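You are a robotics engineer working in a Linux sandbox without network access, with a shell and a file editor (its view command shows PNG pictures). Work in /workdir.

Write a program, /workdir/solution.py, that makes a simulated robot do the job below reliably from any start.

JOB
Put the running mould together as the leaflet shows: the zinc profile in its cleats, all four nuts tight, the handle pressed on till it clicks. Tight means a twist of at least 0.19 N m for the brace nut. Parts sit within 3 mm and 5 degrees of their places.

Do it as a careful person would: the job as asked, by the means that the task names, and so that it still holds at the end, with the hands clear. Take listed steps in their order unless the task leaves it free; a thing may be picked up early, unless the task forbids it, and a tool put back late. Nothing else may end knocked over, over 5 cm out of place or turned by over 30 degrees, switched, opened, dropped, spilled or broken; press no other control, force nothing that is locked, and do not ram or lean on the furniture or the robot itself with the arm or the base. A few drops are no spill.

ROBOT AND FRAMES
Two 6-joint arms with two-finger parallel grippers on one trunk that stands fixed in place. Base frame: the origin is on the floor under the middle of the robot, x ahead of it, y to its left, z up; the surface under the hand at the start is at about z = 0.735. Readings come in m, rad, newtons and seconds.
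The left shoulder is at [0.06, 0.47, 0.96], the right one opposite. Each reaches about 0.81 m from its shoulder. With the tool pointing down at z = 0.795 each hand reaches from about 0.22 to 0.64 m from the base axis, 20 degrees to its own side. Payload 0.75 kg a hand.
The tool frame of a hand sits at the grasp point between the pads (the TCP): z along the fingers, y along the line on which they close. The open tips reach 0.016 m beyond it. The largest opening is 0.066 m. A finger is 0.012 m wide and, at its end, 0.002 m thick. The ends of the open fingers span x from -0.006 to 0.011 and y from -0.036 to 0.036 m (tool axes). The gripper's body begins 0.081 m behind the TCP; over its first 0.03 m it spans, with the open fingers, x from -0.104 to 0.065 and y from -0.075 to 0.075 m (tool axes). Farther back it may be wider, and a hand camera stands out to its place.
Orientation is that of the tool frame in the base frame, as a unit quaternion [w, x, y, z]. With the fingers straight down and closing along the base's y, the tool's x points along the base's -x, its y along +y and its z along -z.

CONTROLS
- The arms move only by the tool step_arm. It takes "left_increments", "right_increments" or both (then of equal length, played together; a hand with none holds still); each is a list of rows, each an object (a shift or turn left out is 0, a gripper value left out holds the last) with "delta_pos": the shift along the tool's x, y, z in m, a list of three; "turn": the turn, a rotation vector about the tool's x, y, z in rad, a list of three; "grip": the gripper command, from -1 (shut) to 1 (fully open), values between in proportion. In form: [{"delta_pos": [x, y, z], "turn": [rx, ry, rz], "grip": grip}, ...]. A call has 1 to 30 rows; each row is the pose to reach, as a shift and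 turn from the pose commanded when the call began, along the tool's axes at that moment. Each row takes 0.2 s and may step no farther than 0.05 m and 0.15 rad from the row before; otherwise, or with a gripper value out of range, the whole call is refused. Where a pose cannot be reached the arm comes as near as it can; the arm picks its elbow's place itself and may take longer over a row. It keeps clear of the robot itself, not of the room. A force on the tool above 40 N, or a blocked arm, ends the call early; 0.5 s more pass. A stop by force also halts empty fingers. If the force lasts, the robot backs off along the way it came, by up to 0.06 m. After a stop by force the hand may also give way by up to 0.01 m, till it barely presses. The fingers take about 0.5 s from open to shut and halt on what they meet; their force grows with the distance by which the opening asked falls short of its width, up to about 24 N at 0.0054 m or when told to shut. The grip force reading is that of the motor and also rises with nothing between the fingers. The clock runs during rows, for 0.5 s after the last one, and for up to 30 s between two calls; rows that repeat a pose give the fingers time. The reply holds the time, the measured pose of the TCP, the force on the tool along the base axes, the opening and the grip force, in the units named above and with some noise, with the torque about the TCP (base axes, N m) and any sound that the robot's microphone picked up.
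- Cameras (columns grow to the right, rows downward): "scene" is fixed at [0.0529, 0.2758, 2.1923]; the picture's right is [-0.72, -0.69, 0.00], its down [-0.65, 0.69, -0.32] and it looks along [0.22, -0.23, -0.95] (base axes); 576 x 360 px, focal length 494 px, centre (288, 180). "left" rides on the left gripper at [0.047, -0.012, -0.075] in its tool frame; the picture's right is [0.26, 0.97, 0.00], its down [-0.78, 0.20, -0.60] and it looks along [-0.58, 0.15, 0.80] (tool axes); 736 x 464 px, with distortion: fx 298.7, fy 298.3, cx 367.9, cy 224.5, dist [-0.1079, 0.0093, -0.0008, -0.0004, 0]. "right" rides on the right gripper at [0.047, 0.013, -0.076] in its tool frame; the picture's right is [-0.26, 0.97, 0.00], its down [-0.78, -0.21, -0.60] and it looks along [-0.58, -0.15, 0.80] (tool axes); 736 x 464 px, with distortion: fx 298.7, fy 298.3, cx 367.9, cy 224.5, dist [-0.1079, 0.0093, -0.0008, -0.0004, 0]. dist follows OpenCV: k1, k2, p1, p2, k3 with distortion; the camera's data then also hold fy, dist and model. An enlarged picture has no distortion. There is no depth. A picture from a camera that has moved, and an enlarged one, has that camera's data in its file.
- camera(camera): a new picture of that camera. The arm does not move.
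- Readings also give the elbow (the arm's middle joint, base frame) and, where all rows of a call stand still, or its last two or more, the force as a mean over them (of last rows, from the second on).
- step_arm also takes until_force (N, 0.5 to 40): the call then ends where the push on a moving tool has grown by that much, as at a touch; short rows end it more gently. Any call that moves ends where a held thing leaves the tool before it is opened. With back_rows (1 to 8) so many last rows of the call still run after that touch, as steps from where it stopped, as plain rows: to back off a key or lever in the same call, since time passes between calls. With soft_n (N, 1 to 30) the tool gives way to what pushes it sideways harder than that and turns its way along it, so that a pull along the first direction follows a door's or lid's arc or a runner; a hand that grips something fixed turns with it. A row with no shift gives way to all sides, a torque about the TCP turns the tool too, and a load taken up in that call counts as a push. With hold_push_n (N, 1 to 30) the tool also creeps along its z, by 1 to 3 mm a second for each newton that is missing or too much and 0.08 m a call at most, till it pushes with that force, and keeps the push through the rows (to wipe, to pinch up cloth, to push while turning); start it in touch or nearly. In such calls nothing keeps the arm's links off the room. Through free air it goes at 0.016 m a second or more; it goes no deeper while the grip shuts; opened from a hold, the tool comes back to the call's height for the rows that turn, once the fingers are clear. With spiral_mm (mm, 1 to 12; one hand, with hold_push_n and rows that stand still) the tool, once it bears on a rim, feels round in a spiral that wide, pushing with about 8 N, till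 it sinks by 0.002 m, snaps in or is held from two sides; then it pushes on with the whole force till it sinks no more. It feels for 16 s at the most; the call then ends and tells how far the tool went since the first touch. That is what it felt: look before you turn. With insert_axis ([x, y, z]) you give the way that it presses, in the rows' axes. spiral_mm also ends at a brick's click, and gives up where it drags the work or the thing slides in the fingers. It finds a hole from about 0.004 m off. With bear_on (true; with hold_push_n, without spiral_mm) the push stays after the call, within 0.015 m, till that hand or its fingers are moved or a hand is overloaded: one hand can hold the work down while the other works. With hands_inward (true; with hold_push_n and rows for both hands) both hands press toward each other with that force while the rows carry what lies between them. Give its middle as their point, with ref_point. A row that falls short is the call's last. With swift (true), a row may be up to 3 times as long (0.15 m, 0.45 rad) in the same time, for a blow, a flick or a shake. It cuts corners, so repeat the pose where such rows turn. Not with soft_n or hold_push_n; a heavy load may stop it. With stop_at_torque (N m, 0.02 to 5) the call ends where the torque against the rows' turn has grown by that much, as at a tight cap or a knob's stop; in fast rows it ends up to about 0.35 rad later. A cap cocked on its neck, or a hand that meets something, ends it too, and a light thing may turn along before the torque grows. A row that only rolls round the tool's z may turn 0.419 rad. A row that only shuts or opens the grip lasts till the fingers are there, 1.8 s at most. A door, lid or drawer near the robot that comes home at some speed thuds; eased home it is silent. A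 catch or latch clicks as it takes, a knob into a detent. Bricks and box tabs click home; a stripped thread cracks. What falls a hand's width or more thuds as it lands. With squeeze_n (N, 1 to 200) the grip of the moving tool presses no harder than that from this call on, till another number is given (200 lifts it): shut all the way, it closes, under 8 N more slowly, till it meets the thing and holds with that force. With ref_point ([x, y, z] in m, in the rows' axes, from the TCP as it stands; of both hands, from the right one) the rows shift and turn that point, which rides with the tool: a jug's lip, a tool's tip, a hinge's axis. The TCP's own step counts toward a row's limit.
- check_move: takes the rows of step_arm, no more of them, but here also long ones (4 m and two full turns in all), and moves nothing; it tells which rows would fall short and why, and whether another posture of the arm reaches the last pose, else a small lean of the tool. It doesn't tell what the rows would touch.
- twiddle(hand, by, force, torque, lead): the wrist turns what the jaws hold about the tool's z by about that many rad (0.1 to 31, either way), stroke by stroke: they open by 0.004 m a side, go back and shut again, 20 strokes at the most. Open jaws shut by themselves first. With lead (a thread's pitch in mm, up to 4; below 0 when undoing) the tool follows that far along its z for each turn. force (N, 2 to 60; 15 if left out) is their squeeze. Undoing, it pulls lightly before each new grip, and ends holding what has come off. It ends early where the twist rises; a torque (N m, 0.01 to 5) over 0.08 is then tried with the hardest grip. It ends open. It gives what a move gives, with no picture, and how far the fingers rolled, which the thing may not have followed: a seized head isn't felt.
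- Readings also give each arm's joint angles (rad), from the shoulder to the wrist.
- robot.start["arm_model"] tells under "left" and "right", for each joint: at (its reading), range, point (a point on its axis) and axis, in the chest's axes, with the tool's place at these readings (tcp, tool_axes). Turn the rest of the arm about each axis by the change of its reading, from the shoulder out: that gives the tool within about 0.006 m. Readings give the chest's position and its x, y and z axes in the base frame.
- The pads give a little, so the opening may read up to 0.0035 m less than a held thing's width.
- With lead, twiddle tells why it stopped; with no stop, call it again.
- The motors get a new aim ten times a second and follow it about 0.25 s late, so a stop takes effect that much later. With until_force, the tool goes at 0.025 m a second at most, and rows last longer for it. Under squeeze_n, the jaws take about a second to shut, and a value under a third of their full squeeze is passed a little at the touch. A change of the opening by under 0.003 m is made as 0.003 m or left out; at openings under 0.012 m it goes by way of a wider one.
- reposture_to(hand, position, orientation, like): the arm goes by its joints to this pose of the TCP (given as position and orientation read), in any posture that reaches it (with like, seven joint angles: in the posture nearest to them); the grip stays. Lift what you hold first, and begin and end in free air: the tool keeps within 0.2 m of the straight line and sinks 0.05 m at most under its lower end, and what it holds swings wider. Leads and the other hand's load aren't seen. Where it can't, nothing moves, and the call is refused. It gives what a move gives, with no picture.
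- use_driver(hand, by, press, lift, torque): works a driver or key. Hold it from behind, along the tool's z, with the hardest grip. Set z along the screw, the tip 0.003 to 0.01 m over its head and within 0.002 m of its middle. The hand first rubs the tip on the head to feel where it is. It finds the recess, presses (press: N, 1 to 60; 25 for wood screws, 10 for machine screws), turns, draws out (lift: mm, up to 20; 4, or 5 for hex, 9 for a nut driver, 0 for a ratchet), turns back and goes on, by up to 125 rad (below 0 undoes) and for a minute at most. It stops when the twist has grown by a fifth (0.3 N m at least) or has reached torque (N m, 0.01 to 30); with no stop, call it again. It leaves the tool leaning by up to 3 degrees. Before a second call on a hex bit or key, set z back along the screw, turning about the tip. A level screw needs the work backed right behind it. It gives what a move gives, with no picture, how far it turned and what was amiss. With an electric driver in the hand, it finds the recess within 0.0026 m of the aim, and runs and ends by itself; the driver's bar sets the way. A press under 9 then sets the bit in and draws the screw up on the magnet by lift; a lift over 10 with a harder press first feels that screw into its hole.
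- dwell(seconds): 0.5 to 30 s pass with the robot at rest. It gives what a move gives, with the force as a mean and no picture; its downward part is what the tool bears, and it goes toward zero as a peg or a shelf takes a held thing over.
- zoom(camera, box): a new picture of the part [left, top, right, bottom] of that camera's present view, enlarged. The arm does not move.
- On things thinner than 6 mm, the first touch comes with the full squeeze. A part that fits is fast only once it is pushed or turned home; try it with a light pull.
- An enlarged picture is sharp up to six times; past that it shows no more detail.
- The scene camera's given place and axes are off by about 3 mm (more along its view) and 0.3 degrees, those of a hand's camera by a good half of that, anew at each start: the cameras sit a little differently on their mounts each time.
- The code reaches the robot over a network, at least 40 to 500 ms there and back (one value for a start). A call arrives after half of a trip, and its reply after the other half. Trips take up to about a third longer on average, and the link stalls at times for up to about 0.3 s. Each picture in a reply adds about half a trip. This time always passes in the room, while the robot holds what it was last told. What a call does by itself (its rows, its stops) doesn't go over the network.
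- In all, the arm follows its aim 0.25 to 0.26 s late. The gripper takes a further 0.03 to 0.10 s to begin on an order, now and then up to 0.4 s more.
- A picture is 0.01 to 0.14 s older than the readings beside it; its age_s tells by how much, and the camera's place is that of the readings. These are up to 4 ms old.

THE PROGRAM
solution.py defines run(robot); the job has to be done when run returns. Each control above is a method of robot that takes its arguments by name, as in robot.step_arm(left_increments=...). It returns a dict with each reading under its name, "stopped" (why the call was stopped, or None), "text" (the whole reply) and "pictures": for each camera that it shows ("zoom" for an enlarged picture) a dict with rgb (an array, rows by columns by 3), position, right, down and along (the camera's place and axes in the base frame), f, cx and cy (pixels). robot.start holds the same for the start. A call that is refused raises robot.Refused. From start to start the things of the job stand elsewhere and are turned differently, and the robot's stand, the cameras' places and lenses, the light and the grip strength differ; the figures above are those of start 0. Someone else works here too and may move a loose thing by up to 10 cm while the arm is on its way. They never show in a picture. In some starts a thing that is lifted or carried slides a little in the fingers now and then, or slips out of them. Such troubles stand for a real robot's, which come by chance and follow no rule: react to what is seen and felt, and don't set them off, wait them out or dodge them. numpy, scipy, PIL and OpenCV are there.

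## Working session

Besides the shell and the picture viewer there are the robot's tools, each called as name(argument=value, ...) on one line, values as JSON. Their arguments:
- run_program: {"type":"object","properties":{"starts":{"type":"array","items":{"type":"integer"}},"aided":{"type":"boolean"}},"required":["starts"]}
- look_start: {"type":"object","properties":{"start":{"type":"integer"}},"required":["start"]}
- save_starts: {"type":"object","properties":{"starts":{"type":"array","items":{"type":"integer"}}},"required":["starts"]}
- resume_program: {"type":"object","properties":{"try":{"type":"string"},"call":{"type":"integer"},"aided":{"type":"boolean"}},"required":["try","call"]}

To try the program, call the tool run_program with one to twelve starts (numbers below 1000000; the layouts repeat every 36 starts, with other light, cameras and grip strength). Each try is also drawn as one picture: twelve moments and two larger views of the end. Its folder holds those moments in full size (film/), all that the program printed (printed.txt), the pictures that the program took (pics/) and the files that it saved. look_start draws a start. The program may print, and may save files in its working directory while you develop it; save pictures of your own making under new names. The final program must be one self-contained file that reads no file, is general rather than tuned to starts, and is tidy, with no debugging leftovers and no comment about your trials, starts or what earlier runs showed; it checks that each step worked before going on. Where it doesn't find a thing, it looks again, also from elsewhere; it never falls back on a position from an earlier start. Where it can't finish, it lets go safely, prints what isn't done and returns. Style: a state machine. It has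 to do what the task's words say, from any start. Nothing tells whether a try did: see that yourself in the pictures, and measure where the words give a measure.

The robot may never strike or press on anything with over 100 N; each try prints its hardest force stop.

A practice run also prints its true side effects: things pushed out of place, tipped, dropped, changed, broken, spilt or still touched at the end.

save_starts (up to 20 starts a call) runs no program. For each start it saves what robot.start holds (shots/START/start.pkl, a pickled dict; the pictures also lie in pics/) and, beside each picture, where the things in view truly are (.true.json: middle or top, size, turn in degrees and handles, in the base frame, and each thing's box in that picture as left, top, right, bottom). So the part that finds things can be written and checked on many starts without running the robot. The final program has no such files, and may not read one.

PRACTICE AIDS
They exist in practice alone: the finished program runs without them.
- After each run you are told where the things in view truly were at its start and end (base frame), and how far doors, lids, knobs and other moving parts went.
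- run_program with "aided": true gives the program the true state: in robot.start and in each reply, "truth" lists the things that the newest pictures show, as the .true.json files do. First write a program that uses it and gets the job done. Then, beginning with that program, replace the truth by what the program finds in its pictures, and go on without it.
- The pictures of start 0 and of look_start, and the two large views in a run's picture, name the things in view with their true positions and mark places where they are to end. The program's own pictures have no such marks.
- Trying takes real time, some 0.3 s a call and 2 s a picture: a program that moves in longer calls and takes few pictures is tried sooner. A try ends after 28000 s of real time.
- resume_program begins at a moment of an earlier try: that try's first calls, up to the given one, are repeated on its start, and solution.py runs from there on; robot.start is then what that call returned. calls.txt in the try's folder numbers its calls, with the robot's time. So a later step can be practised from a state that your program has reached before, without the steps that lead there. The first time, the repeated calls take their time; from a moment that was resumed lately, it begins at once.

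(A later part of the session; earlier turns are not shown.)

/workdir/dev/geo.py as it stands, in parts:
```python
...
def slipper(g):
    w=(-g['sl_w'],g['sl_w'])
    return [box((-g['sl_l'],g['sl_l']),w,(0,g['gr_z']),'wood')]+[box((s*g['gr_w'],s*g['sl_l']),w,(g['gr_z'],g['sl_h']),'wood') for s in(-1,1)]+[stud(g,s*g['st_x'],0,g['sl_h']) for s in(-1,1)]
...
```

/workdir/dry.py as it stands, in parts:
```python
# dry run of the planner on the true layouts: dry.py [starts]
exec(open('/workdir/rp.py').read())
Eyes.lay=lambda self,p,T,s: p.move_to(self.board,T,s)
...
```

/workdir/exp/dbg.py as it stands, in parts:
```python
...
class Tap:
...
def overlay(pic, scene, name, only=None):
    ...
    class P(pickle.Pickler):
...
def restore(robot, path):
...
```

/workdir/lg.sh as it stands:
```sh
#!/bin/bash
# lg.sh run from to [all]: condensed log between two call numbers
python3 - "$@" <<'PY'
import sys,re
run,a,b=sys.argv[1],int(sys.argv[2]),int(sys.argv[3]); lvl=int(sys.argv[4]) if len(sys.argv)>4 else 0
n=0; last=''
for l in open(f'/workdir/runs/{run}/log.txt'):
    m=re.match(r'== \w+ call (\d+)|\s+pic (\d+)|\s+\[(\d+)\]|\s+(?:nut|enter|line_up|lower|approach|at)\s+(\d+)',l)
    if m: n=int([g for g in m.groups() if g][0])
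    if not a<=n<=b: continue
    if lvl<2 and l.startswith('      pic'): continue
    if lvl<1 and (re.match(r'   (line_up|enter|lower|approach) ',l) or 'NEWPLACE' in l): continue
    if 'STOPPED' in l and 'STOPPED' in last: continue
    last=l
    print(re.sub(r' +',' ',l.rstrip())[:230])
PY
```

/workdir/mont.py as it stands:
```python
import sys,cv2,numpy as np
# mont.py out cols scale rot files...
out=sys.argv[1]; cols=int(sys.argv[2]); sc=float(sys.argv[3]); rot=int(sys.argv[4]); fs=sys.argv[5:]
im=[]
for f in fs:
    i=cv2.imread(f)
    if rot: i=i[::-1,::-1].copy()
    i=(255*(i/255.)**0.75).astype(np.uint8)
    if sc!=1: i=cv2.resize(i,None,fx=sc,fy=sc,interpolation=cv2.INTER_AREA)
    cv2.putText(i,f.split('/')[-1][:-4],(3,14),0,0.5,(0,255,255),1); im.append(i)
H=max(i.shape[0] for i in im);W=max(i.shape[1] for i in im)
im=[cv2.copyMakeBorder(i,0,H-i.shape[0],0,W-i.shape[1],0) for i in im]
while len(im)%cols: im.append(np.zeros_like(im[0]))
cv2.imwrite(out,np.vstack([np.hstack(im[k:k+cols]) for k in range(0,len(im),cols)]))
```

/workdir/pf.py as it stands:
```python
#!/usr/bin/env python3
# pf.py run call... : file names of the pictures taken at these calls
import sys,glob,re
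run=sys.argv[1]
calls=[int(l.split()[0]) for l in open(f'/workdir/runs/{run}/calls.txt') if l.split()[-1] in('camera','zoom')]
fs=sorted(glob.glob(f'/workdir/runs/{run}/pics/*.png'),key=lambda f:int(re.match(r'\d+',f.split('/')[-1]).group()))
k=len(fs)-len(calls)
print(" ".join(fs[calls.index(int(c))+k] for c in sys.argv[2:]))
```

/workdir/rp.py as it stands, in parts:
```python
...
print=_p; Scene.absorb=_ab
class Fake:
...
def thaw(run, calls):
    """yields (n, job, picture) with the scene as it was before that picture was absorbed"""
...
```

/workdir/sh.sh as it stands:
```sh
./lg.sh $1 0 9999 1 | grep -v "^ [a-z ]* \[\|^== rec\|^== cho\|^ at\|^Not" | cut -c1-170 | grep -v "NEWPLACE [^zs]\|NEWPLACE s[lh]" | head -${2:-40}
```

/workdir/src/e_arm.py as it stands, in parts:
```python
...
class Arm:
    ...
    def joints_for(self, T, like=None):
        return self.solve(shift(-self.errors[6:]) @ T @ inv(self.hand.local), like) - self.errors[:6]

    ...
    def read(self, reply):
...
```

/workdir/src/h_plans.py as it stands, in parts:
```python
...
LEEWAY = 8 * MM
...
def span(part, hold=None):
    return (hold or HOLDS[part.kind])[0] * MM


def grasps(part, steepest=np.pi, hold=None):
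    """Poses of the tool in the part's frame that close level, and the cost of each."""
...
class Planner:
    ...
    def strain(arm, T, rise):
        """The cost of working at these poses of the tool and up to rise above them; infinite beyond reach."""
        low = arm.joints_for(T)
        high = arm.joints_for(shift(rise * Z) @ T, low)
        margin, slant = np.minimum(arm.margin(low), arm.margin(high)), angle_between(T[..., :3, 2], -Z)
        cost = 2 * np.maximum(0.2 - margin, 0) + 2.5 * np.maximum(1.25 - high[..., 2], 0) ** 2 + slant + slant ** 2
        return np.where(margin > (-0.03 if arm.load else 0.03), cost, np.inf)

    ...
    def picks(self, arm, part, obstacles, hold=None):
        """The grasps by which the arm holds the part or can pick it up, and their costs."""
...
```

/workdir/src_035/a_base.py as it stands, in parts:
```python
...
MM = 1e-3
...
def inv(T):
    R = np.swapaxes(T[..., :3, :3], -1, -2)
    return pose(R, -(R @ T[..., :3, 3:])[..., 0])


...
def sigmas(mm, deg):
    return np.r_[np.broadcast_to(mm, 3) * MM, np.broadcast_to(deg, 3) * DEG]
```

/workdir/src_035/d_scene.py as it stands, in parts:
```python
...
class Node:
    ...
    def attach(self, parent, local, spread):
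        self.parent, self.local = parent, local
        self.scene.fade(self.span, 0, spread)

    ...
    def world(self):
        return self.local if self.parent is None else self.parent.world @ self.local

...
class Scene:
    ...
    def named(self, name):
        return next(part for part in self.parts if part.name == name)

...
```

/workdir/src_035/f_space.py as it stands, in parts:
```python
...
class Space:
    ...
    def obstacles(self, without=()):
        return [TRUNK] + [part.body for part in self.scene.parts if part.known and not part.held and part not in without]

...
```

resume_program(try="034_start0", call=172, aided=true)

```text
start 0: the program ran to its end; ended at 444 s after 38 calls; force stops 0; side effects: none; picture: runs/044_start0/film.png
truly, at the start (base frame, m): stock middle [0.486, -0.36, 0.797], turned -90.0 degrees; zinc profile middle [0.406, -0.335, 0.795], turned -90.0 degrees; pillar middle [0.566, 0.154, 0.774], turned 8.0 degrees; long brace middle [0.495, 0.26, 0.757], turned -89.0 degrees; pillar middle [0.286, 0.266, 0.774], turned -19.0 degrees; short brace middle [0.435, 0.26, 0.757], turned -92.0 degrees; brace nut middle [0.335, 0.403, 0.752], turned 45.0 degrees; brace nut middle [0.435, 0.391, 0.752], turned -119.0 degrees; brace nut middle [0.491, -0.201, 0.752], turned -119.0 degrees; brace nut middle [0.231, -0.48, 0.752], turned 125.0 degrees; red handle middle [0.358, -0.35, 0.758], turned 2.0 degrees; slipper middle [0.395, 0.03, 0.797], turned -90.0 degrees; running mould work board middle [0.4, -0.04, 0.749], turned -90.0 degrees; leaflet middle [0.742, -0.078, 0.868], turned -93.0 degrees
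truly, at the end (base frame, m): stock middle [0.487, -0.373, 0.797], turned -91.0 degrees; zinc profile middle [0.254, -0.17, 0.745], turned -85.0 degrees; pillar middle [0.566, 0.154, 0.774], turned 8.0 degrees; long brace middle [0.356, 0.103, 0.749], turned -15.0 degrees; pillar middle [0.286, 0.266, 0.774], turned -19.0 degrees; short brace middle [0.435, 0.259, 0.757], turned -92.0 degrees; brace nut middle [0.335, 0.403, 0.752], turned 45.0 degrees; brace nut middle [0.435, 0.391, 0.752], turned -119.0 degrees; brace nut middle [0.491, -0.201, 0.752], turned -119.0 degrees; brace nut middle [0.231, -0.48, 0.752], turned 125.0 degrees; red handle middle [0.358, -0.35, 0.758], turned 2.0 degrees
```

resume_program(try="032_start128", call=437, aided=true)

```text
start 128: the program ran to its end; ended at 714 s after 10 calls; force stops 0; side effects: none; picture: runs/045_start128/film.png
truly, at the start (base frame, m): stock middle [0.486, -0.21, 0.797], turned -90.0 degrees; zinc profile middle [0.406, -0.185, 0.795], turned -90.0 degrees; pillar middle [0.276, 0.503, 0.774], turned 78.0 degrees; long brace middle [0.495, 0.41, 0.757], turned -89.0 degrees; pillar middle [0.579, 0.278, 0.774], turned -108.0 degrees; short brace middle [0.435, 0.41, 0.757], turned -92.0 degrees; brace nut middle [0.336, 0.336, 0.752], turned -154.0 degrees; brace nut middle [0.317, 0.459, 0.752], turned -31.0 degrees; brace nut middle [0.358, -0.166, 0.752], turned 124.0 degrees; brace nut middle [0.458, 0.036, 0.752], turned -134.0 degrees; red handle middle [0.359, -0.078, 0.758], turned -1.0 degrees; running mould work board middle [0.4, 0.11, 0.749], turned -90.0 degrees; slipper middle [0.395, 0.18, 0.797], turned -90.0 degrees; leaflet middle [0.723, 0.027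, 0.868], turned -94.0 degrees
truly, at the end (base frame, m): stock middle [0.335, 0.019, 0.797], turned -90.0 degrees; zinc profile middle [0.328, -0.011, 0.8], turned -90.0 degrees; pillar middle [0.44, 0.09, 0.798], turned -168.0 degrees; long brace middle [0.423, 0.091, 0.779], turned -86.0 degrees; pillar middle [0.238, 0.088, 0.798], turned -68.0 degrees; short brace middle [0.435, 0.41, 0.757], turned -92.0 degrees; brace nut middle [0.336, 0.336, 0.752], turned -154.0 degrees; brace nut middle [0.317, 0.459, 0.752], turned -31.0 degrees; brace nut middle [0.358, -0.166, 0.752], turned 124.0 degrees; brace nut middle [0.559, 0.42, 0.752], turned -140.0 degrees; red handle middle [0.32, 0.539, 0.758], turned -70.0 degrees
There is no way to get on with the long brace on its studs
Not done: the long brace on its studs
```

```bash
cd /workdir; ./sh.sh 044_start0; ./sh.sh 045_start128 | grep -v "^ enter\|^ line_up"
```

```text
RESUME 034_start0/cp172_stock
== search call 172 t 350 cpu 1
 PLAN raise tilt 102 right 1.1 [ 589.7 -390.4 750.8] slant 5 [2.5 0. 9. ]
== stand_up call 178 t 362 cpu 55
 grip 190 w 5.4 tips [ 588.4 -390.9 745.1] f [-6.2 -0.3 3.1]
 closed stand_up 190 65.7 5.4
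 [204] NEWPLACE stock [ 487. -373. 797.] -91.0 0
 TRUE [([0.487, -0.373, 0.797], -91.0, 0)]
== search call 204 t 431 cpu 56
UPRIGHT [ 486.8 -376.7 797.1] tilt 0
END call 210 t 443 cpu 58 mem 242
RESUME 032_start128/cp437_search
== search call 437 t 664 cpu 1
 [440] NEWPLACE stock [335. 19. 797.] -90.0 0
 [440] NEWPLACE zinc profile [328. -11. 800.] -90.0 0
There is no way to get on with the long brace on its studs
== give_up call 444 t 676 cpu 33
END call 447 t 714 cpu 33 mem 236
```

```bash
cd /workdir && cat > /tmp/b.py <<'E'
import sys; exec(open('/workdir/rp.py').read())
job=restore(Fake({}), '/workdir/runs/045_start128/cp444_choose.pkl'); P=job.planner; sc=job.scene
b=sc.named('long brace'); print(b.known, b.centre/MM, (inv(P.slipper.world)@b.world).round(3), P.slipper.place)
for arm in job.rig.arms:
    G,cost=grasps(b); c=cost+P.strain(arm,b.world@G,.035); ok=np.isfinite(c)
    room=job.space.room(arm,arm.joints_for(b.world@G[ok]),span(b)+2*LEEWAY,job.space.obstacles(),far=.012)
    room2=job.space.room(arm,arm.joints_for(b.world@G[ok]),span(b)+2*4*MM,job.space.obstacles(),far=.012)
    print(arm.side,len(G),ok.sum(),np.sort(room)[-5:]/MM,np.sort(room2)[-5:]/MM, len(P.picks(arm,b,job.space.obstacles())[0]))
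for n,j,p in thaw('045_start128',[440,442,444]):
    for a,c in zip(j.scene.parts,sc.parts):
        if c is b: a.attach(j.eyes.board,b.local,sigmas(.1,.1)); a.known=True
    overlay(p,j.scene,'/tmp/o%d.jpg'%n)
E
python /tmp/b.py; python mont.py m.png 3 0.6 0 /tmp/o44[024].jpg
```

```text
True [430.1  95.6 778.3] [[-0.1 -0.   1.   0.1]
 [ 1.  -0.   0.1  0. ]
 [ 0.   1.   0.   0. ]
 [ 0.   0.   0.   1. ]] [0.3 0.1 0.7]
left 0 0 [] [] 0
right 0 0 [] [] 0
```

View /workdir/m.png

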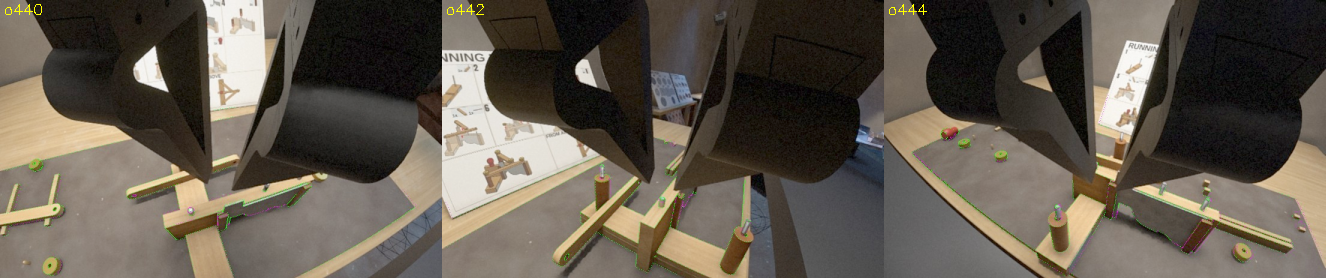

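```bash
cd /workdir && ls && wc -l src/* && cat build.sh && cat exp/job.py | head -80
```

```text
build.sh
d1.txt
d2.txt
data.pkl
dev
dry.py
dv.py
ed.py
errfit.py
exp
fing.py
fit0.pkl
geofit.pkl
geofit.py
kfit.py
lg.sh
m.png
mont.py
mv.py
pf.py
pics
recog.pkl
rect.py
rp.py
runs
sh.sh
shapefit.py
shots
sim.py
small.pkl
smoke.py
solution.py
src
src_028
src_030
src_031
src_035
src_old3
src_old4
start0
t.py
t2.py
t3.py
tab.py
   100 src/a_base.py
   140 src/b_shapes.py
   177 src/c_picture.py
   211 src/d_scene.py
   273 src/e_arm.py
   152 src/f_space.py
   420 src/g_eyes.py
   538 src/h_plans.py
   426 src/i_hands.py
   272 src/j_job.py
  2709 total
#!/bin/bash
# build.sh [exp files...] : concatenates src/*.py (+ exp/dbg.py + given files) into solution.py
cd /workdir
if [ $# -gt 0 ]; then cat src/*.py exp/dbg.py "$@" > solution.py; else cat src/*.py > solution.py; fi
python -c "import ast;ast.parse(open('solution.py').read())"

def wrap_state(name):
    f = getattr(Job, name)
    def g(self):
        robot = self.rig.robot
        if self.__dict__.get('resume'): return self.__dict__.pop('resume')
        print('== %s call %d t %.0f cpu %.0f' % (name, robot.n, robot.t, time.process_time()))
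        if name in ('choose', 'fit', 'check', 'tighten', 'press', 'search', 'set_down', 'recover', 'inspect') and 'choose' not in vars(self): checkpoint(self, name)
        try: r = f(self)
        except Failed:
            print('   at', robot.n, ' < '.join('%s:%d' % (x.name, x.lineno) for x in traceback.extract_tb(sys.exc_info()[2])[:0:-1])); raise
        p = self.plan
        if name in ('choose', 'pick') and p and r.__name__ in ('pick', 'slide', 'fit', 'set_down'):
            print('   PLAN %s %s by %s cost %.1f from' % (p.purpose, p.part.name, p.arm.side, p.cost), p.part.place / MM, 'tilt %.0f' % (angle_between(p.part.world[:3, 2], Z) / DEG), 'to', p.goal[:3, 3] / MM,
                  'slants %.0f %.0f' % tuple(angle_between((T @ p.grasp)[:3, 2], -Z) / DEG for T in (p.part.world, p.goal)), 'w %.1f' % (p.arm.width / MM))
        if name == 'choose' and p and r.__name__ == 'stand_up': print('   PLAN raise', p.part.name, p.arm.side, '%.1f' % p.cost, p.goal / MM, 'slant %.0f' % (angle_between((p.part.world @ p.grasp)[:3, 2], -Z) / DEG), carry(inv(p.grasp), p.goal) / MM)
        if name == 'stand_up':
            self.rig.photograph(self.rig.overhead); print('   TRUE', [(t['centre'], t['yaw'], t['tilt']) for t in robot.truth if p.part.name in t['name']])
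        if name == 'stand_up': print('   hangs', p.part.centre / MM, 'tilt %.0f' % (angle_between(p.part.world[:3, 2], Z) / DEG), 'w %.1f' % (p.arm.width / MM))
        if name in ('survey', 'search'):
            for part in self.scene.parts: print('   ', part.name, part.known and part.centre / MM, 'tilt %.0f' % (angle_between(part.world[:3, 2], Z) / DEG))
        return r
    g.__name__ = name; setattr(Job, name, g)
for name in 'survey search choose pick stand_up set_down slide fit check tighten press tick inspect recover give_up'.split(): wrap_state(name)
def wrap(cls, name, after):
    f = getattr(cls, name)
    def g(self, *a, **k):
        r = f(self, *a, **k); after(self, r, sys._getframe(1).f_code.co_name); return r
    setattr(cls, name, g)
wrap(Fitting, 'watch', lambda s, r, by: print('   %-8s' % by, s.arm.rig.robot.n, s.misses().ravel() / MM, 'turn', offset(s.home, s.part.world)[3:] / DEG, 'q3 %.2f' % s.arm.q[2], 'f', s.arm.force))
wrap(Fitting, 'rest', lambda s, r, by: print('   rest', r is not None, s.misses().ravel() / MM, 'turn', offset(s.home, s.part.world)[3:] / DEG))
wrap(Fitting, 'shows_seated', lambda s, r, by: r or print('   NOTSEATED', s.arm.rig.robot.n))
wrap(Tightening, 'observe', lambda s, r, by: print('   nut', s.arm.rig.robot.n, s.fitting.misses().ravel() / MM, 'slipper', s.hands.slipper.place / MM, '%.1f' % (heading(s.hands.slipper.world) / DEG)))
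wrap(Tightening, 'snug', lambda s, r, by: print('   snug', s.is_tight(), 'turned %.1f firm %.2f' % (s.fitting.turned, s.firm_for), 'w %.1f' % (s.arm.width / MM), ' '.join('%.0f' % (100 * t) for t in s.twists[-32:])))
wrap(Planner, 'upright', lambda s, r, by: print('   upright', r[0].side, r[2] and 'hold w%.0f slant %.0f cost %.1f' % (r[2].width / MM, angle_between(r[2].grasp[:3, 2], -Z) / DEG, r[2].cost)))
wrap(Hands, 'close_on', lambda s, r, by: print('   closed', by, s.rig.robot.n, ' '.join('%.1f' % (a.width / MM) for a in s.rig.arms)))
wrap(Arm, 'grip', lambda s, r, by: by in ('close_on', 'stand_up') and print('   grip', s.rig.robot.n, 'w %.1f' % (s.width / MM), 'tips', carry(s.tool, TIPS) / MM, 'f', s.force))
wrap(Eyes, 'has_colour', lambda s, r, by: r or print('   NOCOLOUR', s.rig.robot.n))
wrap(Hands, 'press', lambda s, r, by: print('   pressed, clicks', s.rig.clicks))
wrap(Arm, 'settle', lambda s, r, by: r > 1.5 * MM and print('   [%d] UNSETTLED' % s.rig.robot.n, by, s.side, '%.1f' % (r / MM), 'f', s.force, 'lag', (s.q - s.aim - SAG) * 1000))
def from_drop(job):
    name = job.__dict__.pop('extra')[2]
    job.steps = [s for s in job.steps if s.part == name]
    def choose():
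        part = job.scene.named(name)
        if not part.known: return job.search
        if part.held:
            job.plan = job.planner.put_away(part, job.steps); print('put away', bool(job.plan))
            return job.plan and job.set_down
        if part.world[2, 2] > .9: return print('UPRIGHT', part.centre / MM, 'tilt %.0f' % (angle_between(part.world[:3, 2], Z) / DEG))
        job.plan = p = job.planner.raising(part)
        if not p: return print('NO PLAN')
        print('   PLAN raise tilt %.0f' % (angle_between(part.world[:3, 2], Z) / DEG), p.arm.side, '%.1f' % p.cost, carry(part.world, p.goal) / MM, 'slant %.0f' % (angle_between((p.part.world @ p.grasp)[:3, 2], -Z) / DEG), carry(inv(p.grasp), p.goal) / MM)
        return job.stand_up
    job.choose = choose
    return job.search
MOST_CALLS = 150
RESUME = '030_start71/cp192_search 031_start83/cp198_search 032_start128/cp437_search 034_start0/cp152_zinc 034_start7/cp153_zinc 034_start27/cp167_zinc 034_start12/cp152_zinc 034_start0/cp172_stock 034_start4/cp147_stock 034_start14/cp148_stock 034_start2/cp174_stock 034_start21/cp161_stock'
def run(robot):
    robot = Tap(robot)
    try:
        if RESUME and robot.start['time'] > 1:
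            jobs = [(restore(robot, '/workdir/runs/%s.pkl' % r), r) for r in RESUME.split()]
            job, r = min(jobs, key=lambda j: sum(norm(a.reading[:3, 3] - robot.start[a.side + '_position']) for a in j[0].rig.arms)); del jobs
            n, state = os.path.basename(r)[2:].split('_', 1); print('RESUME', r)
            robot.n = int(n); job.resume = getattr(job, state, None) or from_drop(job); job.run()
        else: Job(robot).run()
    except Exception:
        print('CRASH', traceback.format_exc()[-700:] if 'too many' not in traceback.format_exc() else 'cap')
    import resource; print('END call %d t %.0f cpu %.0f mem %d' % (robot.n, robot.t, time.process_time(), resource.getrusage(0).ru_maxrss / 1000))
```

```bash
cd /workdir && cat src/a_base.py src/b_shapes.py
```

```text
"""Puts the running mould together with two soft-jointed arms and their hand cameras.

Scene   keeps the pose of every part and the errors of both arms in one Kalman filter, fed by model edges.
Eyes    points the hand cameras and finds the parts.
Planner chooses grasps and paths that are in reach and clear of everything.
Job     is the state machine that goes through the leaflet's steps and checks each of them.
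"""
import itertools
from collections import namedtuple

import cv2
import numpy as np
from scipy.spatial import ConvexHull
from scipy.spatial.transform import Rotation

MM = 1e-3
DEG = np.pi / 180
X, Y, Z = np.eye(3)


class Failed(Exception):
    """A step did not work out."""


# ---------------------------------------------------------------- poses (4 x 4, alone or stacked)

def pose(R=np.eye(3), p=(0, 0, 0)):
    R, p = np.asarray(R, float), np.asarray(p, float)
    T = np.zeros(np.broadcast_shapes(R.shape[:-2], p.shape[:-1]) + (4, 4))
    T[..., :3, :3], T[..., :3, 3], T[..., 3, 3] = R, p, 1
    return T


def shift(p):
    return pose(p=p)


def rotation(vector):
    vector = np.asarray(vector, float)
    return Rotation.from_rotvec(vector.reshape(-1, 3)).as_matrix().reshape(vector.shape + (3,))


def spin(axis, angle):
    return pose(rotation(np.multiply.outer(angle, axis)))


def turn_of(T):
    return Rotation.from_matrix(T[..., :3, :3].reshape(-1, 3, 3)).as_rotvec().reshape(T.shape[:-2] + (3,))


def inv(T):
    R = np.swapaxes(T[..., :3, :3], -1, -2)
    return pose(R, -(R @ T[..., :3, 3:])[..., 0])


def carry(T, points):
    points = np.asarray(points, float)
    moved = points @ np.swapaxes(T[..., :3, :3], -1, -2)
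    return moved + (T[..., :3, 3] if points.ndim == 1 else T[..., None, :3, 3])


def nudged(T, x):
    """T shifted by x[:3] and turned by x[3:] about its own origin, both along the outer axes."""
    return pose(rotation(x[..., 3:]) @ T[..., :3, :3], T[..., :3, 3] + x[..., :3])


def offset(T, goal):
    """The nudge that takes T to the goal."""
    return np.concatenate([goal[..., :3, 3] - T[..., :3, 3], turn_of(goal @ inv(T))], -1)


def norm(v):
    return np.linalg.norm(v, axis=-1)


def unit(v):
    return v / np.maximum(norm(v), 1e-12)[..., None]


def angle_between(a, b):
    return np.arccos(np.clip(np.sum(unit(a) * unit(b), -1), -1, 1))


def levelled(T):
    """T turned about its origin, the shortest way, until its z is vertical."""
    up = Z if T[2, 2] > 0 else -Z
    return nudged(T, np.r_[0, 0, 0, unit(np.cross(T[:3, 2], up)) * angle_between(T[:3, 2], up)])


def heading(T):
    return np.arctan2(T[..., 1, 0], T[..., 0, 0])


def combinations(*values):
    return np.array(list(itertools.product(*values)), float).T


def sigmas(mm, deg):
    return np.r_[np.broadcast_to(mm, 3) * MM, np.broadcast_to(deg, 3) * DEG]


# ---------------------------------------------------------------- shapes (drawn in mm)

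COLOURS = {'wood': (205, 165, 108), 'batten': (180, 148, 98), 'board': (88, 80, 73), 'table': (185, 148, 95),
           'cleat': (150, 82, 42), 'zinc': (125, 125, 122), 'steel': (150, 148, 145), 'brass': (170, 135, 48),
           'red': (165, 40, 32), 'hole': (45, 28, 15), 'black': (30, 28, 24), 'paper': (225, 222, 215)}


class Solid:
    """A convex piece. Its edges are looked for in pictures unless it is only a backdrop."""

    def __init__(self, corners, stuff, backdrop=False):
        self.corners = np.array(corners, float) * MM
        self.stuff, self.backdrop = stuff, backdrop
        hull = ConvexHull(self.corners)
        self.planes = hull.equations[np.unique(hull.equations.round(6), axis=0, return_index=True)[1]]
        ends, faces = [], []
        for i, (triangle, neighbours) in enumerate(zip(hull.simplices, hull.neighbors)):
            for k, j in enumerate(neighbours):
                if j > i and hull.equations[i, :3] @ hull.equations[j, :3] < 1 - 1e-8:
                    ends.append(np.delete(triangle, k))
                    faces.append([hull.equations[i], hull.equations[j]])
        self.ends, self.faces = self.corners[np.array(ends)], np.array(faces)
        self.sharp = angle_between(self.faces[:, 0, :3], self.faces[:, 1, :3]) > 28 * DEG
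        self.triangles = self.corners[hull.simplices]
        self.centre = (self.corners.min(0) + self.corners.max(0)) / 2
        self.radius = norm(self.corners - self.centre).max()

    def hit(self, origin, rays):
        """Distance along each ray to the piece (inf for a miss), and the normal there."""
        slope = rays @ self.planes[:, :3].T
        slope[np.abs(slope) < 1e-12] = 1e-12
        t = -(self.planes[:, :3] @ origin + self.planes[:, 3]) / slope
        entering = np.where(slope < 0, t, -np.inf)
        face = entering.argmax(1)
        enter = entering[np.arange(len(rays)), face]
        met = (enter < np.where(slope > 0, t, np.inf).min(1)) & (enter > 0)
        return np.where(met, enter, np.inf), self.planes[face, :3]


def box(xs, ys, zs, stuff, backdrop=False):
    return Solid(list(itertools.product(xs, ys, zs)), stuff, backdrop)


def lathe(profile, stuff, x=0, y=0, sides=32, backdrop=False):
    angles = np.arange(sides) * 2 * np.pi / sides
    return Solid([(x + r * np.cos(a), y + r * np.sin(a), z) for z, r in profile for a in angles], stuff, backdrop)


def plate(xs, top, undersides, stuff):
    """A plate in convex strips, each given by the (y, z) along its underside."""
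    return [Solid([(x, y, z) for x in xs for y, z in under + [(under[0][0], top), (under[-1][0], top)]], stuff)
            for under in undersides]


def bore(z, outward, radius, x=0):
    return lathe([(z - 0.1 * outward, radius), (z + 0.02 * outward, radius)], 'hole', x, sides=16)


def stud(x, y):
    return lathe([(84, 3), (104.6, 3), (105.6, 2.1)], 'steel', x, y, 16)


def board_shape():
    solids = [box((-179.5, 179.5), (-450, 450), (-9, 0), 'board'),
              box((-193, 600), (-900, 900), (-40, -9), 'table', backdrop=True)]
    solids += [box((10, 119.5), (y - 5, y + 5), (0, 8), 'batten') for y in (250.4, 350.4)]
    solids += [box((4.4 + s * 1.5, 4.4 + s * 9.5), (-370.4, -220.4), (0, 18), 'batten') for s in (-1, 1)]
    solids += [box((89.7 + s * 9.6, 89.7 + s * 17.4), (y - 6, y + 6), (0, 15), 'batten')
               for s in (-1, 1) for y in (-215.4, -420)]
    return solids + [lathe([(0, 3), (12, 3)], 'batten', -50, y, 12, backdrop=True) for y in (280, 360)]


def slipper_shape():
    solids = [box((-125, 125), (-25, 25), (0, 13), 'wood')]
    for s in (-1, 1):
        solids += [box((s * 9.7, s * 125), (-25, 25), (13, 23), 'wood'), stud(s * 100, 0),
                   lathe([(23, 3), (84, 3)], 'batten', s * 100, 0, 16)]
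    return solids


def stock_shape():
    solids = plate((-9, 9), 84, [[(42, 0), (27.8, 0), (25.8, 3)], [(25.8, 13.3), (-25.8, 13.3)],
                                 [(-25.8, 3), (-27.8, 0), (-41.8, 0)], [(-41.8, 51), (-69.5, 51)],
                                 [(-69.5, 51), (-99.8, 26.3), (-130, 25.4)], [(-130, 25.4), (-156.3, 11.6)],
                                 [(-156.3, 0), (-182, 0)]], 'wood')
    solids += [stud(0, -100), stud(0, -158), lathe([(84, 4), (93.8, 4), (96, 2.5)], 'steel', 0, 5.5, 16)]
    for outer, slot, lip in ((-27, -33.5, -39.8), (-173, -166.5, -160.2)):
        solids += [box((-9, -12.2), (outer, slot), (1, 84), 'cleat'), box((-12.2, -16.7), (outer, lip), (1, 81), 'cleat')]
    return solids


def zinc_shape():
    body = plate((-1, 1), 79, [[(-66, 3), (-64, 0), (-52, 0)], [(-52, 2), (-45, 2.3), (-40, 5), (-29, 13.3)],
                               [(-29, 13.3), (-16, 15.3)],
                               [(-16, 11), (-5, 11), (2, 11.8), (9, 13.5), (16, 16.5), (22, 20.5), (26, 25), (32.5, 41)],
                               [(32.5, 41), (53.7, 41)], [(53.7, 0), (64, 0), (66, 3)]], 'zinc')
    return body + [Solid([(x, y, z) for x in (-1, 1) for y, z in ((66, 79), (64.2, 101.6), (39.8, 101.6), (38, 79))], 'zinc')]


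def brace_shape(half):
    arc = np.linspace(-np.pi / 2, np.pi / 2, 13)
    rim = [(s * (half + 11.2 * np.cos(a)), 11.2 * np.sin(a), z) for s in (-1, 1) for a in arc for z in (0, 10)]
    return [Solid(rim, 'wood')] + [bore(z, way, 3.6, s * half) for s in (-1, 1) for z, way in ((10, 1), (0, -1))]


def pillar_shape():
    return [lathe([(0, 11), (60.9, 11)], 'cleat'), bore(60.9, 1, 3.65), bore(0, -1, 3.65)]


def nut_shape():
    return [lathe([(5, 12.75), (16, 12.75)], 'brass'), lathe([(0, 7.9), (5, 7.9)], 'brass'),
            bore(16, 1, 3.35), bore(0, -1, 3.35)]


def handle_shape():
    return [lathe([(0, 10.85), (14, 10.85)], 'red'), lathe([(14, 10.85), (25.2, 15.35), (35.1, 15.35), (41, 10.9)], 'red'),
            bore(0, -1, 4.1)]


def leaflet_shape():
    return [Solid([(x + t, y, z) for x, z in ((0, 0), (140, 262)) for t in (0, 4) for y in (-210, 210)], 'paper')]


def finger_shape(side):
    """One finger, with its pad on the plane y = 0 of the tool's frame."""
    pieces = [[(-3.5, 17, 0, 3), (9, 17, 0, 3), (-17, -58, 2, 21), (-15, -64, 2, 21), (24, -44, 1.5, 21), (0, -25, 1, 18)],
              [(23, -42, 1.5, 23), (30, -49, 1.5, 23), (32, -56, 1.5, 23), (26, -66, 1.5, 23), (-14, -64, 2, 23)],
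              [(x, z, 2.5, 24) for x in (-14, 25) for z in (-62, -95)]]
    return [Solid([(x, side * y, z) for x, z, *ys in piece for y in ys], 'black', True) for piece in pieces]


FINGERS = {side: finger_shape(side) for side in (-1, 1)}
PALM = [box((-40, 40), (-75, 75), (-125, -81), 'black', True), box((-104, -40), (-32, 32), (-128, -81), 'black', True),
        lathe([(-235, 38), (-125, 38)], 'black', sides=12, backdrop=True)]
CAMERA_CASE = box((40, 80), (-40, 40), (-125, -68), 'black', True)
FOREARM = lathe([(-30, 42), (335, 42)], 'black', sides=12, backdrop=True)
TRUNK = ([box((-300, 181), (-610, 610), (800, 837), 'black', True)]  # the plate that the arms stand on, and their feet
         + [lathe([(837, 69), (1010, 69)], 'black', 60, y, 16, True) for y in (-470, 470)], pose())
```

```bash
cd /workdir && cat src/c_picture.py src/d_scene.py
```

```text
# ---------------------------------------------------------------- pictures

GAMMA = 1.2


class Picture:
    """A camera's picture with its lens. Its pose rides on the camera's estimate until it is pinned."""

    def __init__(self, data, arm):
        self.rgb, self.arm = np.asarray(data['rgb']), arm
        self.size = np.array(self.rgb.shape[1::-1])
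        self.focal = np.array([data['f'], data.get('fy', data['f'])])
        self.centre = np.array([data['cx'], data['cy']]) - 0.5
        self.lens = np.array(data.get('dist', np.zeros(5)), float)
        u, _, vt = np.linalg.svd(np.array([data['right'], data['down'], data['along']], float).T)
        self.mount = inv(arm.reading @ shift(arm.lens_place)) @ pose(u @ vt, data['position'])
        self.anchor, self.blurred, self.blockers, self.to_known = arm.camera, {}, None, None

    @property
    def pose(self):
        return self.anchor.world @ self.mount

    def pin(self, node):
        """Ties the picture to a thing that stays put, so that it can be used after the arms have moved on."""
        self.blockers = [body for arm in self.arm.scene.arms for body in arm.bodies()]
        self.anchor, self.mount, self.blurred = node, inv(node.world) @ self.pose, {}
        return self

    def pixels(self, points):
        """Pixels of points that are given in the camera's frame."""
        x, y = (points[..., k] / np.maximum(points[..., 2], 1e-4) for k in (0, 1))
        if self.lens.any():
            k1, k2, p1, p2, _ = self.lens
            r2 = np.minimum(x * x + y * y, 4.0)
            gain = 1 + k1 * r2 + k2 * r2 * r2
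            x, y = (x * gain + 2 * p1 * x * y + p2 * (r2 + 2 * x * x), y * gain + p1 * (r2 + 2 * y * y) + 2 * p2 * x * y)
        return np.stack([x, y], -1) * self.focal + self.centre

    def project(self, points):
        return self.pixels(carry(inv(self.pose), points))

    def rays(self, uv):
        uv = np.atleast_2d(np.asarray(uv, float))
        points = np.c_[(uv - self.centre) / self.focal, np.ones(len(uv))]
        for _ in range(12 if self.lens.any() else 0):
            points[:, :2] += (uv - self.pixels(points)) / self.focal
        return unit(points) @ self.pose[:3, :3].T

    def inside(self, uv, margin=3):
        return np.all((uv > margin) & (uv < self.size - 1 - margin), -1)

    def explain(self, edges):
        """Notes the pixels of the edges of known things, so that a search is not misled by them."""
        blank = np.ones(self.size[::-1], np.uint8)
        blank[tuple(np.concatenate(edges).round().astype(int).T[::-1])] = 0
        self.to_known = cv2.distanceTransform(blank, cv2.DIST_L2, 3)

    def novel(self, uv, gap):
        """Whether these pixels lie in the picture, and more than gap from the edges that have been explained."""
        if self.to_known is None:
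            return self.inside(uv)
        return self.inside(uv) & (cv2.remap(self.to_known, uv.astype(np.float32), None, cv2.INTER_NEAREST) > gap)

    def sample(self, uv, blur=0.7):
        """Colours, lifted a little off black, at a two-dimensional array of pixels."""
        if blur not in self.blurred:
            self.blurred[blur] = cv2.GaussianBlur(self.rgb.astype(np.float32), (0, 0), blur) + 12
        return cv2.remap(self.blurred[blur], uv.astype(np.float32), None, cv2.INTER_LINEAR,
                         borderMode=cv2.BORDER_REPLICATE)


def cast(bodies, origin, rays, beyond=0):
    """Distance and expected log colour of the first piece that each ray meets beyond a distance."""
    depth, colour = np.full(len(rays), np.inf), np.zeros((len(rays), 3))
    for solids, T in bodies:
        start, ways = carry(inv(T), origin), rays @ T[:3, :3]
        for solid in solids:
            to = solid.centre - start
            near = np.flatnonzero(to @ to - np.maximum(ways @ to, 0) ** 2 < solid.radius ** 2)
            if len(near):
                t, normal = solid.hit(start, ways[near])
                first = (t < depth[near]) & (t > beyond)
                light = 0.55 + 0.45 * np.maximum(normal[first] @ T[2, :3], -0.5)
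                k = near[first]
                depth[k], colour[k] = t[first], np.outer(light, COLOURS[solid.stuff])
    return depth, np.log(colour + 12)


def tinted(step):
    """A step in log colour, with its hue counting for more than its brightness."""
    return 2.0 * step - 1.3 * step.mean(-1, keepdims=True)


def likeness(step, expected):
    """A colour step's part along the expected one. As light and shade are unsure, reversed brightness counts too."""
    reversed_ = expected - 2 * expected.mean(-1, keepdims=True)
    return np.maximum(np.sum(step * expected, -1), 0.55 * np.sum(step * reversed_, -1))


class Outline:
    """Points on the visible edges of some bodies, in the first one's frame, with the step in colour across each."""

    def __init__(self, picture, bodies, others, most=260):
        self.picture, camera, T = picture, picture.pose, bodies[0][1]
        view, ends = inv(camera) @ T, []
        for solids, frame in bodies:
            eye = inv(frame) @ camera[:, 3]
            for solid in (solid for solid in solids if not solid.backdrop):
                front = solid.faces @ eye > 0
                shown = solid.ends[np.where(solid.sharp, front.any(1), front[:, 0] != front[:, 1])]
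                ends.append(carry(inv(T) @ frame, shown.reshape(-1, 3)))
        a, b = np.concatenate(ends).reshape(-1, 2, 3).transpose(1, 0, 2)
        eye = inv(view)[:, 3]
        count = np.clip(norm(b - a) / norm(eye[:3] - (a + b) / 2) * picture.focal[0] / 3 + 0.7, 1, 600).astype(int)
        edge = np.repeat(np.arange(len(a)), count)
        share = (np.arange(len(edge)) - np.repeat(np.cumsum(count) - count, count) + 0.5) / count[edge]
        self.points, self.along = a[edge] + (b - a)[edge] * share[:, None], unit(b - a)[edge]
        self.step = np.zeros_like(self.points)
        seen = carry(view, self.points)
        self.keep((seen[:, 2] > 0.02) & picture.inside(picture.pixels(seen), 5), (3 if len(bodies) == 1 else 5) * most)
        if len(self):
            uv, across = self.place(T)
            to = carry(T, self.points) - camera[:3, 3]
            rays = np.concatenate([unit(to), picture.rays(uv - 0.8 * across), picture.rays(uv + 0.8 * across)])
            depth, colour = (v.reshape((3, len(self)) + v.shape[1:]) for v in cast(bodies + others, camera[:3, 3], rays))
            self.step = tinted(colour[2] - colour[1])
            self.keep((depth[0] > norm(to) - 0.4 * MM) & (depth[1:].min(0) > norm(to) - 10 * MM)
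                      & np.isfinite(depth[1:]).all(0) & (norm(self.step) > 0.12), most)

    def __len__(self):
        return len(self.points)

    def keep(self, mask, most):
        k = np.flatnonzero(mask)
        if len(k) > most:
            k = k[np.linspace(0, len(k) - 1, most).astype(int)]
        self.points, self.along, self.step = self.points[k], self.along[k], self.step[k]

    def place(self, T):
        """Pixels of the points, and the directions across the edges, for one or many poses of the body."""
        view = inv(self.picture.pose) @ T
        uv = self.picture.pixels(carry(view, self.points))
        tangent = unit(self.picture.pixels(carry(view, self.points + 1e-5 * self.along)) - uv)
        return uv, tangent[..., ::-1] * (-1, 1)

    def scores(self, poses, gap):
        """How well each pose of the body agrees with the picture, looking gap pixels to both sides of the edges."""
        blur, scores = max(0.7, 2 ** np.floor(np.log2(gap / 2))), []
        for first in range(0, len(poses), 1000):
            uv, across = self.place(poses[first:first + 1000])
            step = tinted(np.log(self.picture.sample(uv + gap * across, blur) / self.picture.sample(uv - gap * across, blur)))
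            agreement = likeness(step, unit(self.step)) / (norm(step) + 0.25)
            scores.append(np.mean(agreement * self.picture.novel(uv, gap), -1))
        return np.concatenate(scores)

    def slopes(self, T):
        """Pixels that each point moves across its edge for a nudge of the body."""
        uv, across = self.place(T)
        points = carry(T, self.points)
        g = np.sum((self.picture.project(points + 1e-6 * np.eye(3)[:, None]) - uv) * across, -1).T / 1e-6
        return np.c_[g, np.cross(points - T[:3, 3], g)]

    def match(self, T, reach):
        """How many pixels across its edge each point is seen, and how clearly."""
        uv, across = self.place(T)
        line = self.picture.sample(uv[:, None] + np.arange(-reach - 2, reach + 3)[:, None] * across[:, None])
        line = (line / line.mean(1, keepdims=True)) ** GAMMA / GAMMA
        response = likeness(tinted(line[:, 2:] - line[:, :-2]) / 2, unit(self.step)[:, None])
        steps, middle = np.arange(-reach, reach + 1), response[:, 1:-1]
        peak = (middle >= response[:, :-2]) & (middle >= response[:, 2:])
        k = np.where(peak, np.sqrt(np.maximum(middle, 0)) * np.exp(-0.6 * (steps / reach) ** 2), -1).argmax(1)
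        rows = np.arange(len(k))
        a, b, c = (response[rows, k + i] for i in range(3))
        found = steps[k] + np.clip(0.5 * (a - c) / np.minimum(a - 2 * b + c, -1e-9), -0.5, 0.5)
        return found, np.where(peak[rows, k], np.clip((b - 0.012) / 0.04, 0, 1), 0)


# ---------------------------------------------------------------- the estimate of the scene

SEEN, SURE = 0.45, 0.58  # shares of a part's edges that have to be found: to follow it, and to vouch for it


def twist_block(T, axes, about):
    """The nudge at the point 'about' that follows from a nudge of T along the given axes."""
    return np.block([[axes, np.cross(axes.T, about - T[:3, 3]).T], [np.zeros((3, 3)), axes]])


class Node:
    """A frame whose pose in its parent's frame is uncertain."""

    def __init__(self, scene, parent, local, spread):
        self.scene, self.span = scene, scene.enrol(self, 6)
        self.attach(parent, local, spread)

    def attach(self, parent, local, spread):
        self.parent, self.local = parent, local
        self.scene.fade(self.span, 0, spread)

    def loosen(self, spread, pivot=None):
        """Allows for a chance shift, and a chance turn about the pivot (in the parent's frame)."""
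        root = twist_block(self.local if pivot is None else shift(pivot), np.eye(3), self.local[:3, 3]) * spread
        self.scene.covariance[self.span, self.span] += root @ root.T

    @property
    def world(self):
        return self.local if self.parent is None else self.parent.world @ self.local

    @property
    def place(self):
        return self.world[:3, 3]

    def twists(self, about):
        if self.parent is None:
            matrix, axes = np.zeros((6, len(self.scene.covariance))), np.eye(3)
        else:
            matrix, axes = self.parent.twists(about), self.parent.world[:3, :3]
        matrix[:, self.span] = twist_block(self.world, axes, about)
        return matrix

    def correct(self, x):
        self.local = nudged(self.local, x)


class Part(Node):
    """A thing on the table. Round parts have their axis along z."""

    def __init__(self, scene, name, kind, solids):
        super().__init__(scene, None, pose(), np.zeros(6))
        self.name, self.kind, self.solids = name, kind, solids
        self.round = kind in ('pillar', 'nut', 'handle')
        self.corners = np.concatenate([solid.corners for solid in solids if not solid.backdrop])
        self.middle = (self.corners.min(0) + self.corners.max(0)) / 2
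        self.radius = norm(self.corners - self.middle).max()
        self.known, self.askew, self.step, self.ferried, self.fumbled = False, False, None, 0, 0

    @property
    def centre(self):
        return carry(self.world, self.middle)

    @property
    def body(self):
        return self.solids, self.world

    @property
    def held(self):
        return any(self.parent is arm.hand for arm in self.scene.arms)

    @property
    def riders(self):
        """The parts that are fitted onto this one, or onto those."""
        direct = [part for part in self.scene.parts if part.known and part.parent is self and self.kind != 'board']
        return direct + [rider for part in direct for rider in part.riders]

    def move_to(self, parent, T, spread):
        self.attach(parent, inv(parent.world) @ T, spread)
        self.known, self.askew = True, False

    def lose(self):
        """Keeps the pose only as a hint where to look."""
        self.attach(None, self.world, np.zeros(6))
        self.known = False


class Scene:
    """All uncertain frames and their joint covariance."""

    def __init__(self):
        self.members, self.parts, self.arms = [], [], []
        self.covariance = np.zeros((0, 0))
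        self.random = np.random.default_rng(0)

    def enrol(self, member, size):
        self.members.append(member)
        self.covariance = np.pad(self.covariance, (0, size))
        return slice(len(self.covariance) - size, len(self.covariance))

    def add(self, name, kind, solids):
        self.parts.append(Part(self, name, kind, solids))
        return self.parts[-1]

    def named(self, name):
        return next(part for part in self.parts if part.name == name)

    def fade(self, span, kept, spread):
        self.covariance[span] *= kept
        self.covariance[:, span] *= kept
        self.covariance[span, span] += (1 - kept ** 2) * np.diag(spread ** 2)

    def correct(self, x):
        for member in self.members:
            if x[member.span].any():
                member.correct(x[member.span])

    def snapshot(self):
        return self.covariance.copy(), [dict(vars(member)) for member in self.members]

    def restore(self, snapshot):
        self.covariance = snapshot[0].copy()
        for member, state in zip(self.members, snapshot[1]):
            vars(member).update(state)

    def bodies(self, picture, without=()):
        """All that may show in the picture."""
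        parts = [part.body for part in self.parts if part.known and part not in without]
        return parts + [TRUNK] + (picture.blockers or [body for arm in self.arms for body in arm.bodies()])

    def outline(self, picture, parts, most=260):
        return Outline(picture, [part.body for part in parts], self.bodies(picture, parts), most)

    def doubt(self, node, base, about):
        """Root of the covariance of the node's pose against the base's, and the gain that maps it to all states."""
        relative = node.twists(about) - base.twists(about)
        root = np.linalg.cholesky(relative @ self.covariance @ relative.T + 1e-12 * np.eye(6))
        return root, np.linalg.solve(root, relative @ self.covariance).T

    def fit(self, picture, part, least=SEEN, along=None):
        """Corrects the estimate by the edges of the part and of those along with it, which are its riders unless given.

        The edges of a group count less, as it has some play. Gives the share of them found, or None if out of view.
        """
        parts = [part] + (part.riders if along is None else along)
        outline = self.outline(picture, parts)
        play = (0.15 if len(parts) == 1 else 1.5 if part.kind == 'board' else 0.3) * MM
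        if len(outline) < 12:
            return None
        root, gain = self.doubt(part, picture.anchor, part.place)
        u = self.search(outline, part.world, root)
        self.correct(gain @ u)
        share, information = 0.0, None
        for attempt, reach in enumerate((5, 3, 3)):
            if attempt == 1 or (attempt == 0 and norm(outline.slopes(part.world) @ root @ u) > 2 * len(outline) ** 0.5):
                outline = self.outline(picture, parts)
            if len(outline) < 12:
                share = None
                break
            step, information, share = self.refine(outline, part.world, root, u, reach, play)
            self.correct(gain @ step)
            u = u + step
        if share is None or share < least or norm(u) > 7:
            self.correct(-gain @ u)
            return share and min(share, least / 2)
        self.covariance -= gain @ (np.eye(6) - np.linalg.inv(information)) @ gain.T
        return share

    def search(self, outline, T, root):
        """The best-scoring correction, in standard deviations, from ever narrower random trials."""
        slopes = outline.slopes(T) @ root
        mean, cloud = np.zeros(6), np.eye(6) * 1.5
        for _ in range(9):
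            width = np.sqrt(np.mean(np.sum((slopes @ cloud) ** 2, 1)))
            if width < 1.5:
                break
            trials = mean + self.random.standard_normal((400, 6)) @ cloud.T
            trials[0] = mean
            scores = outline.scores(nudged(T, trials @ root.T), np.clip(width / 3, 1.5, 12))
            best = trials[np.argsort(0.002 * np.sum(trials ** 2, 1) - scores)[:24]]
            weights = np.linspace(1, 0.05, len(best)) ** 2
            mean = np.average(best, 0, weights)
            cloud = np.linalg.cholesky(1.2 * np.cov(best.T, aweights=weights) + 0.05 * cloud @ cloud.T)
        return mean

    @staticmethod
    def refine(outline, T, root, u, reach, play):
        """A robust least-squares step from u, the information that it rests on, and the share of edge that agrees."""
        found, clear = outline.match(T, reach)
        slopes = outline.slopes(T)
        noise = np.hypot(0.3, play * norm(slopes[:, :3]))
        slopes, step = slopes @ root, np.zeros(6)
        for width in np.linspace(reach / 2, 0, 7):
            agreeing = clear / (1 + ((found - slopes @ step) / np.maximum(width, 2.5 * noise)) ** 2) ** 2
            weights = agreeing / noise ** 2 / max(2, agreeing.sum() / 20)
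            information = np.eye(6) + (slopes.T * weights) @ slopes
            step = np.linalg.solve(information, (slopes.T * weights) @ found - u)
        return step, information, np.mean(clear * (np.abs(found - slopes @ step) < np.maximum(1.2, 3 * noise)))

    def absorb(self, picture):
        """Fits every known part to the picture, the best-anchored first. Gives the share of edge found for each."""
        eye, shares = picture.pose[:3, 3], {}
        parts = sorted((part for part in self.parts if part.known), key=lambda part: -part.radius / norm(part.centre - eye))
        riders = [rider for part in parts for rider in part.riders]
        for part in sorted(parts, key=lambda part: (part.kind != 'board', not part.riders)):
            if part not in riders:
                shares[part] = self.fit(picture, part)
                if part.riders and (shares[part] or 0) >= SEEN:
                    for member in (other for other in parts if other is part or other in part.riders):
                        shares.setdefault(member, self.fit(picture, member, along=[]))
        return shares
```

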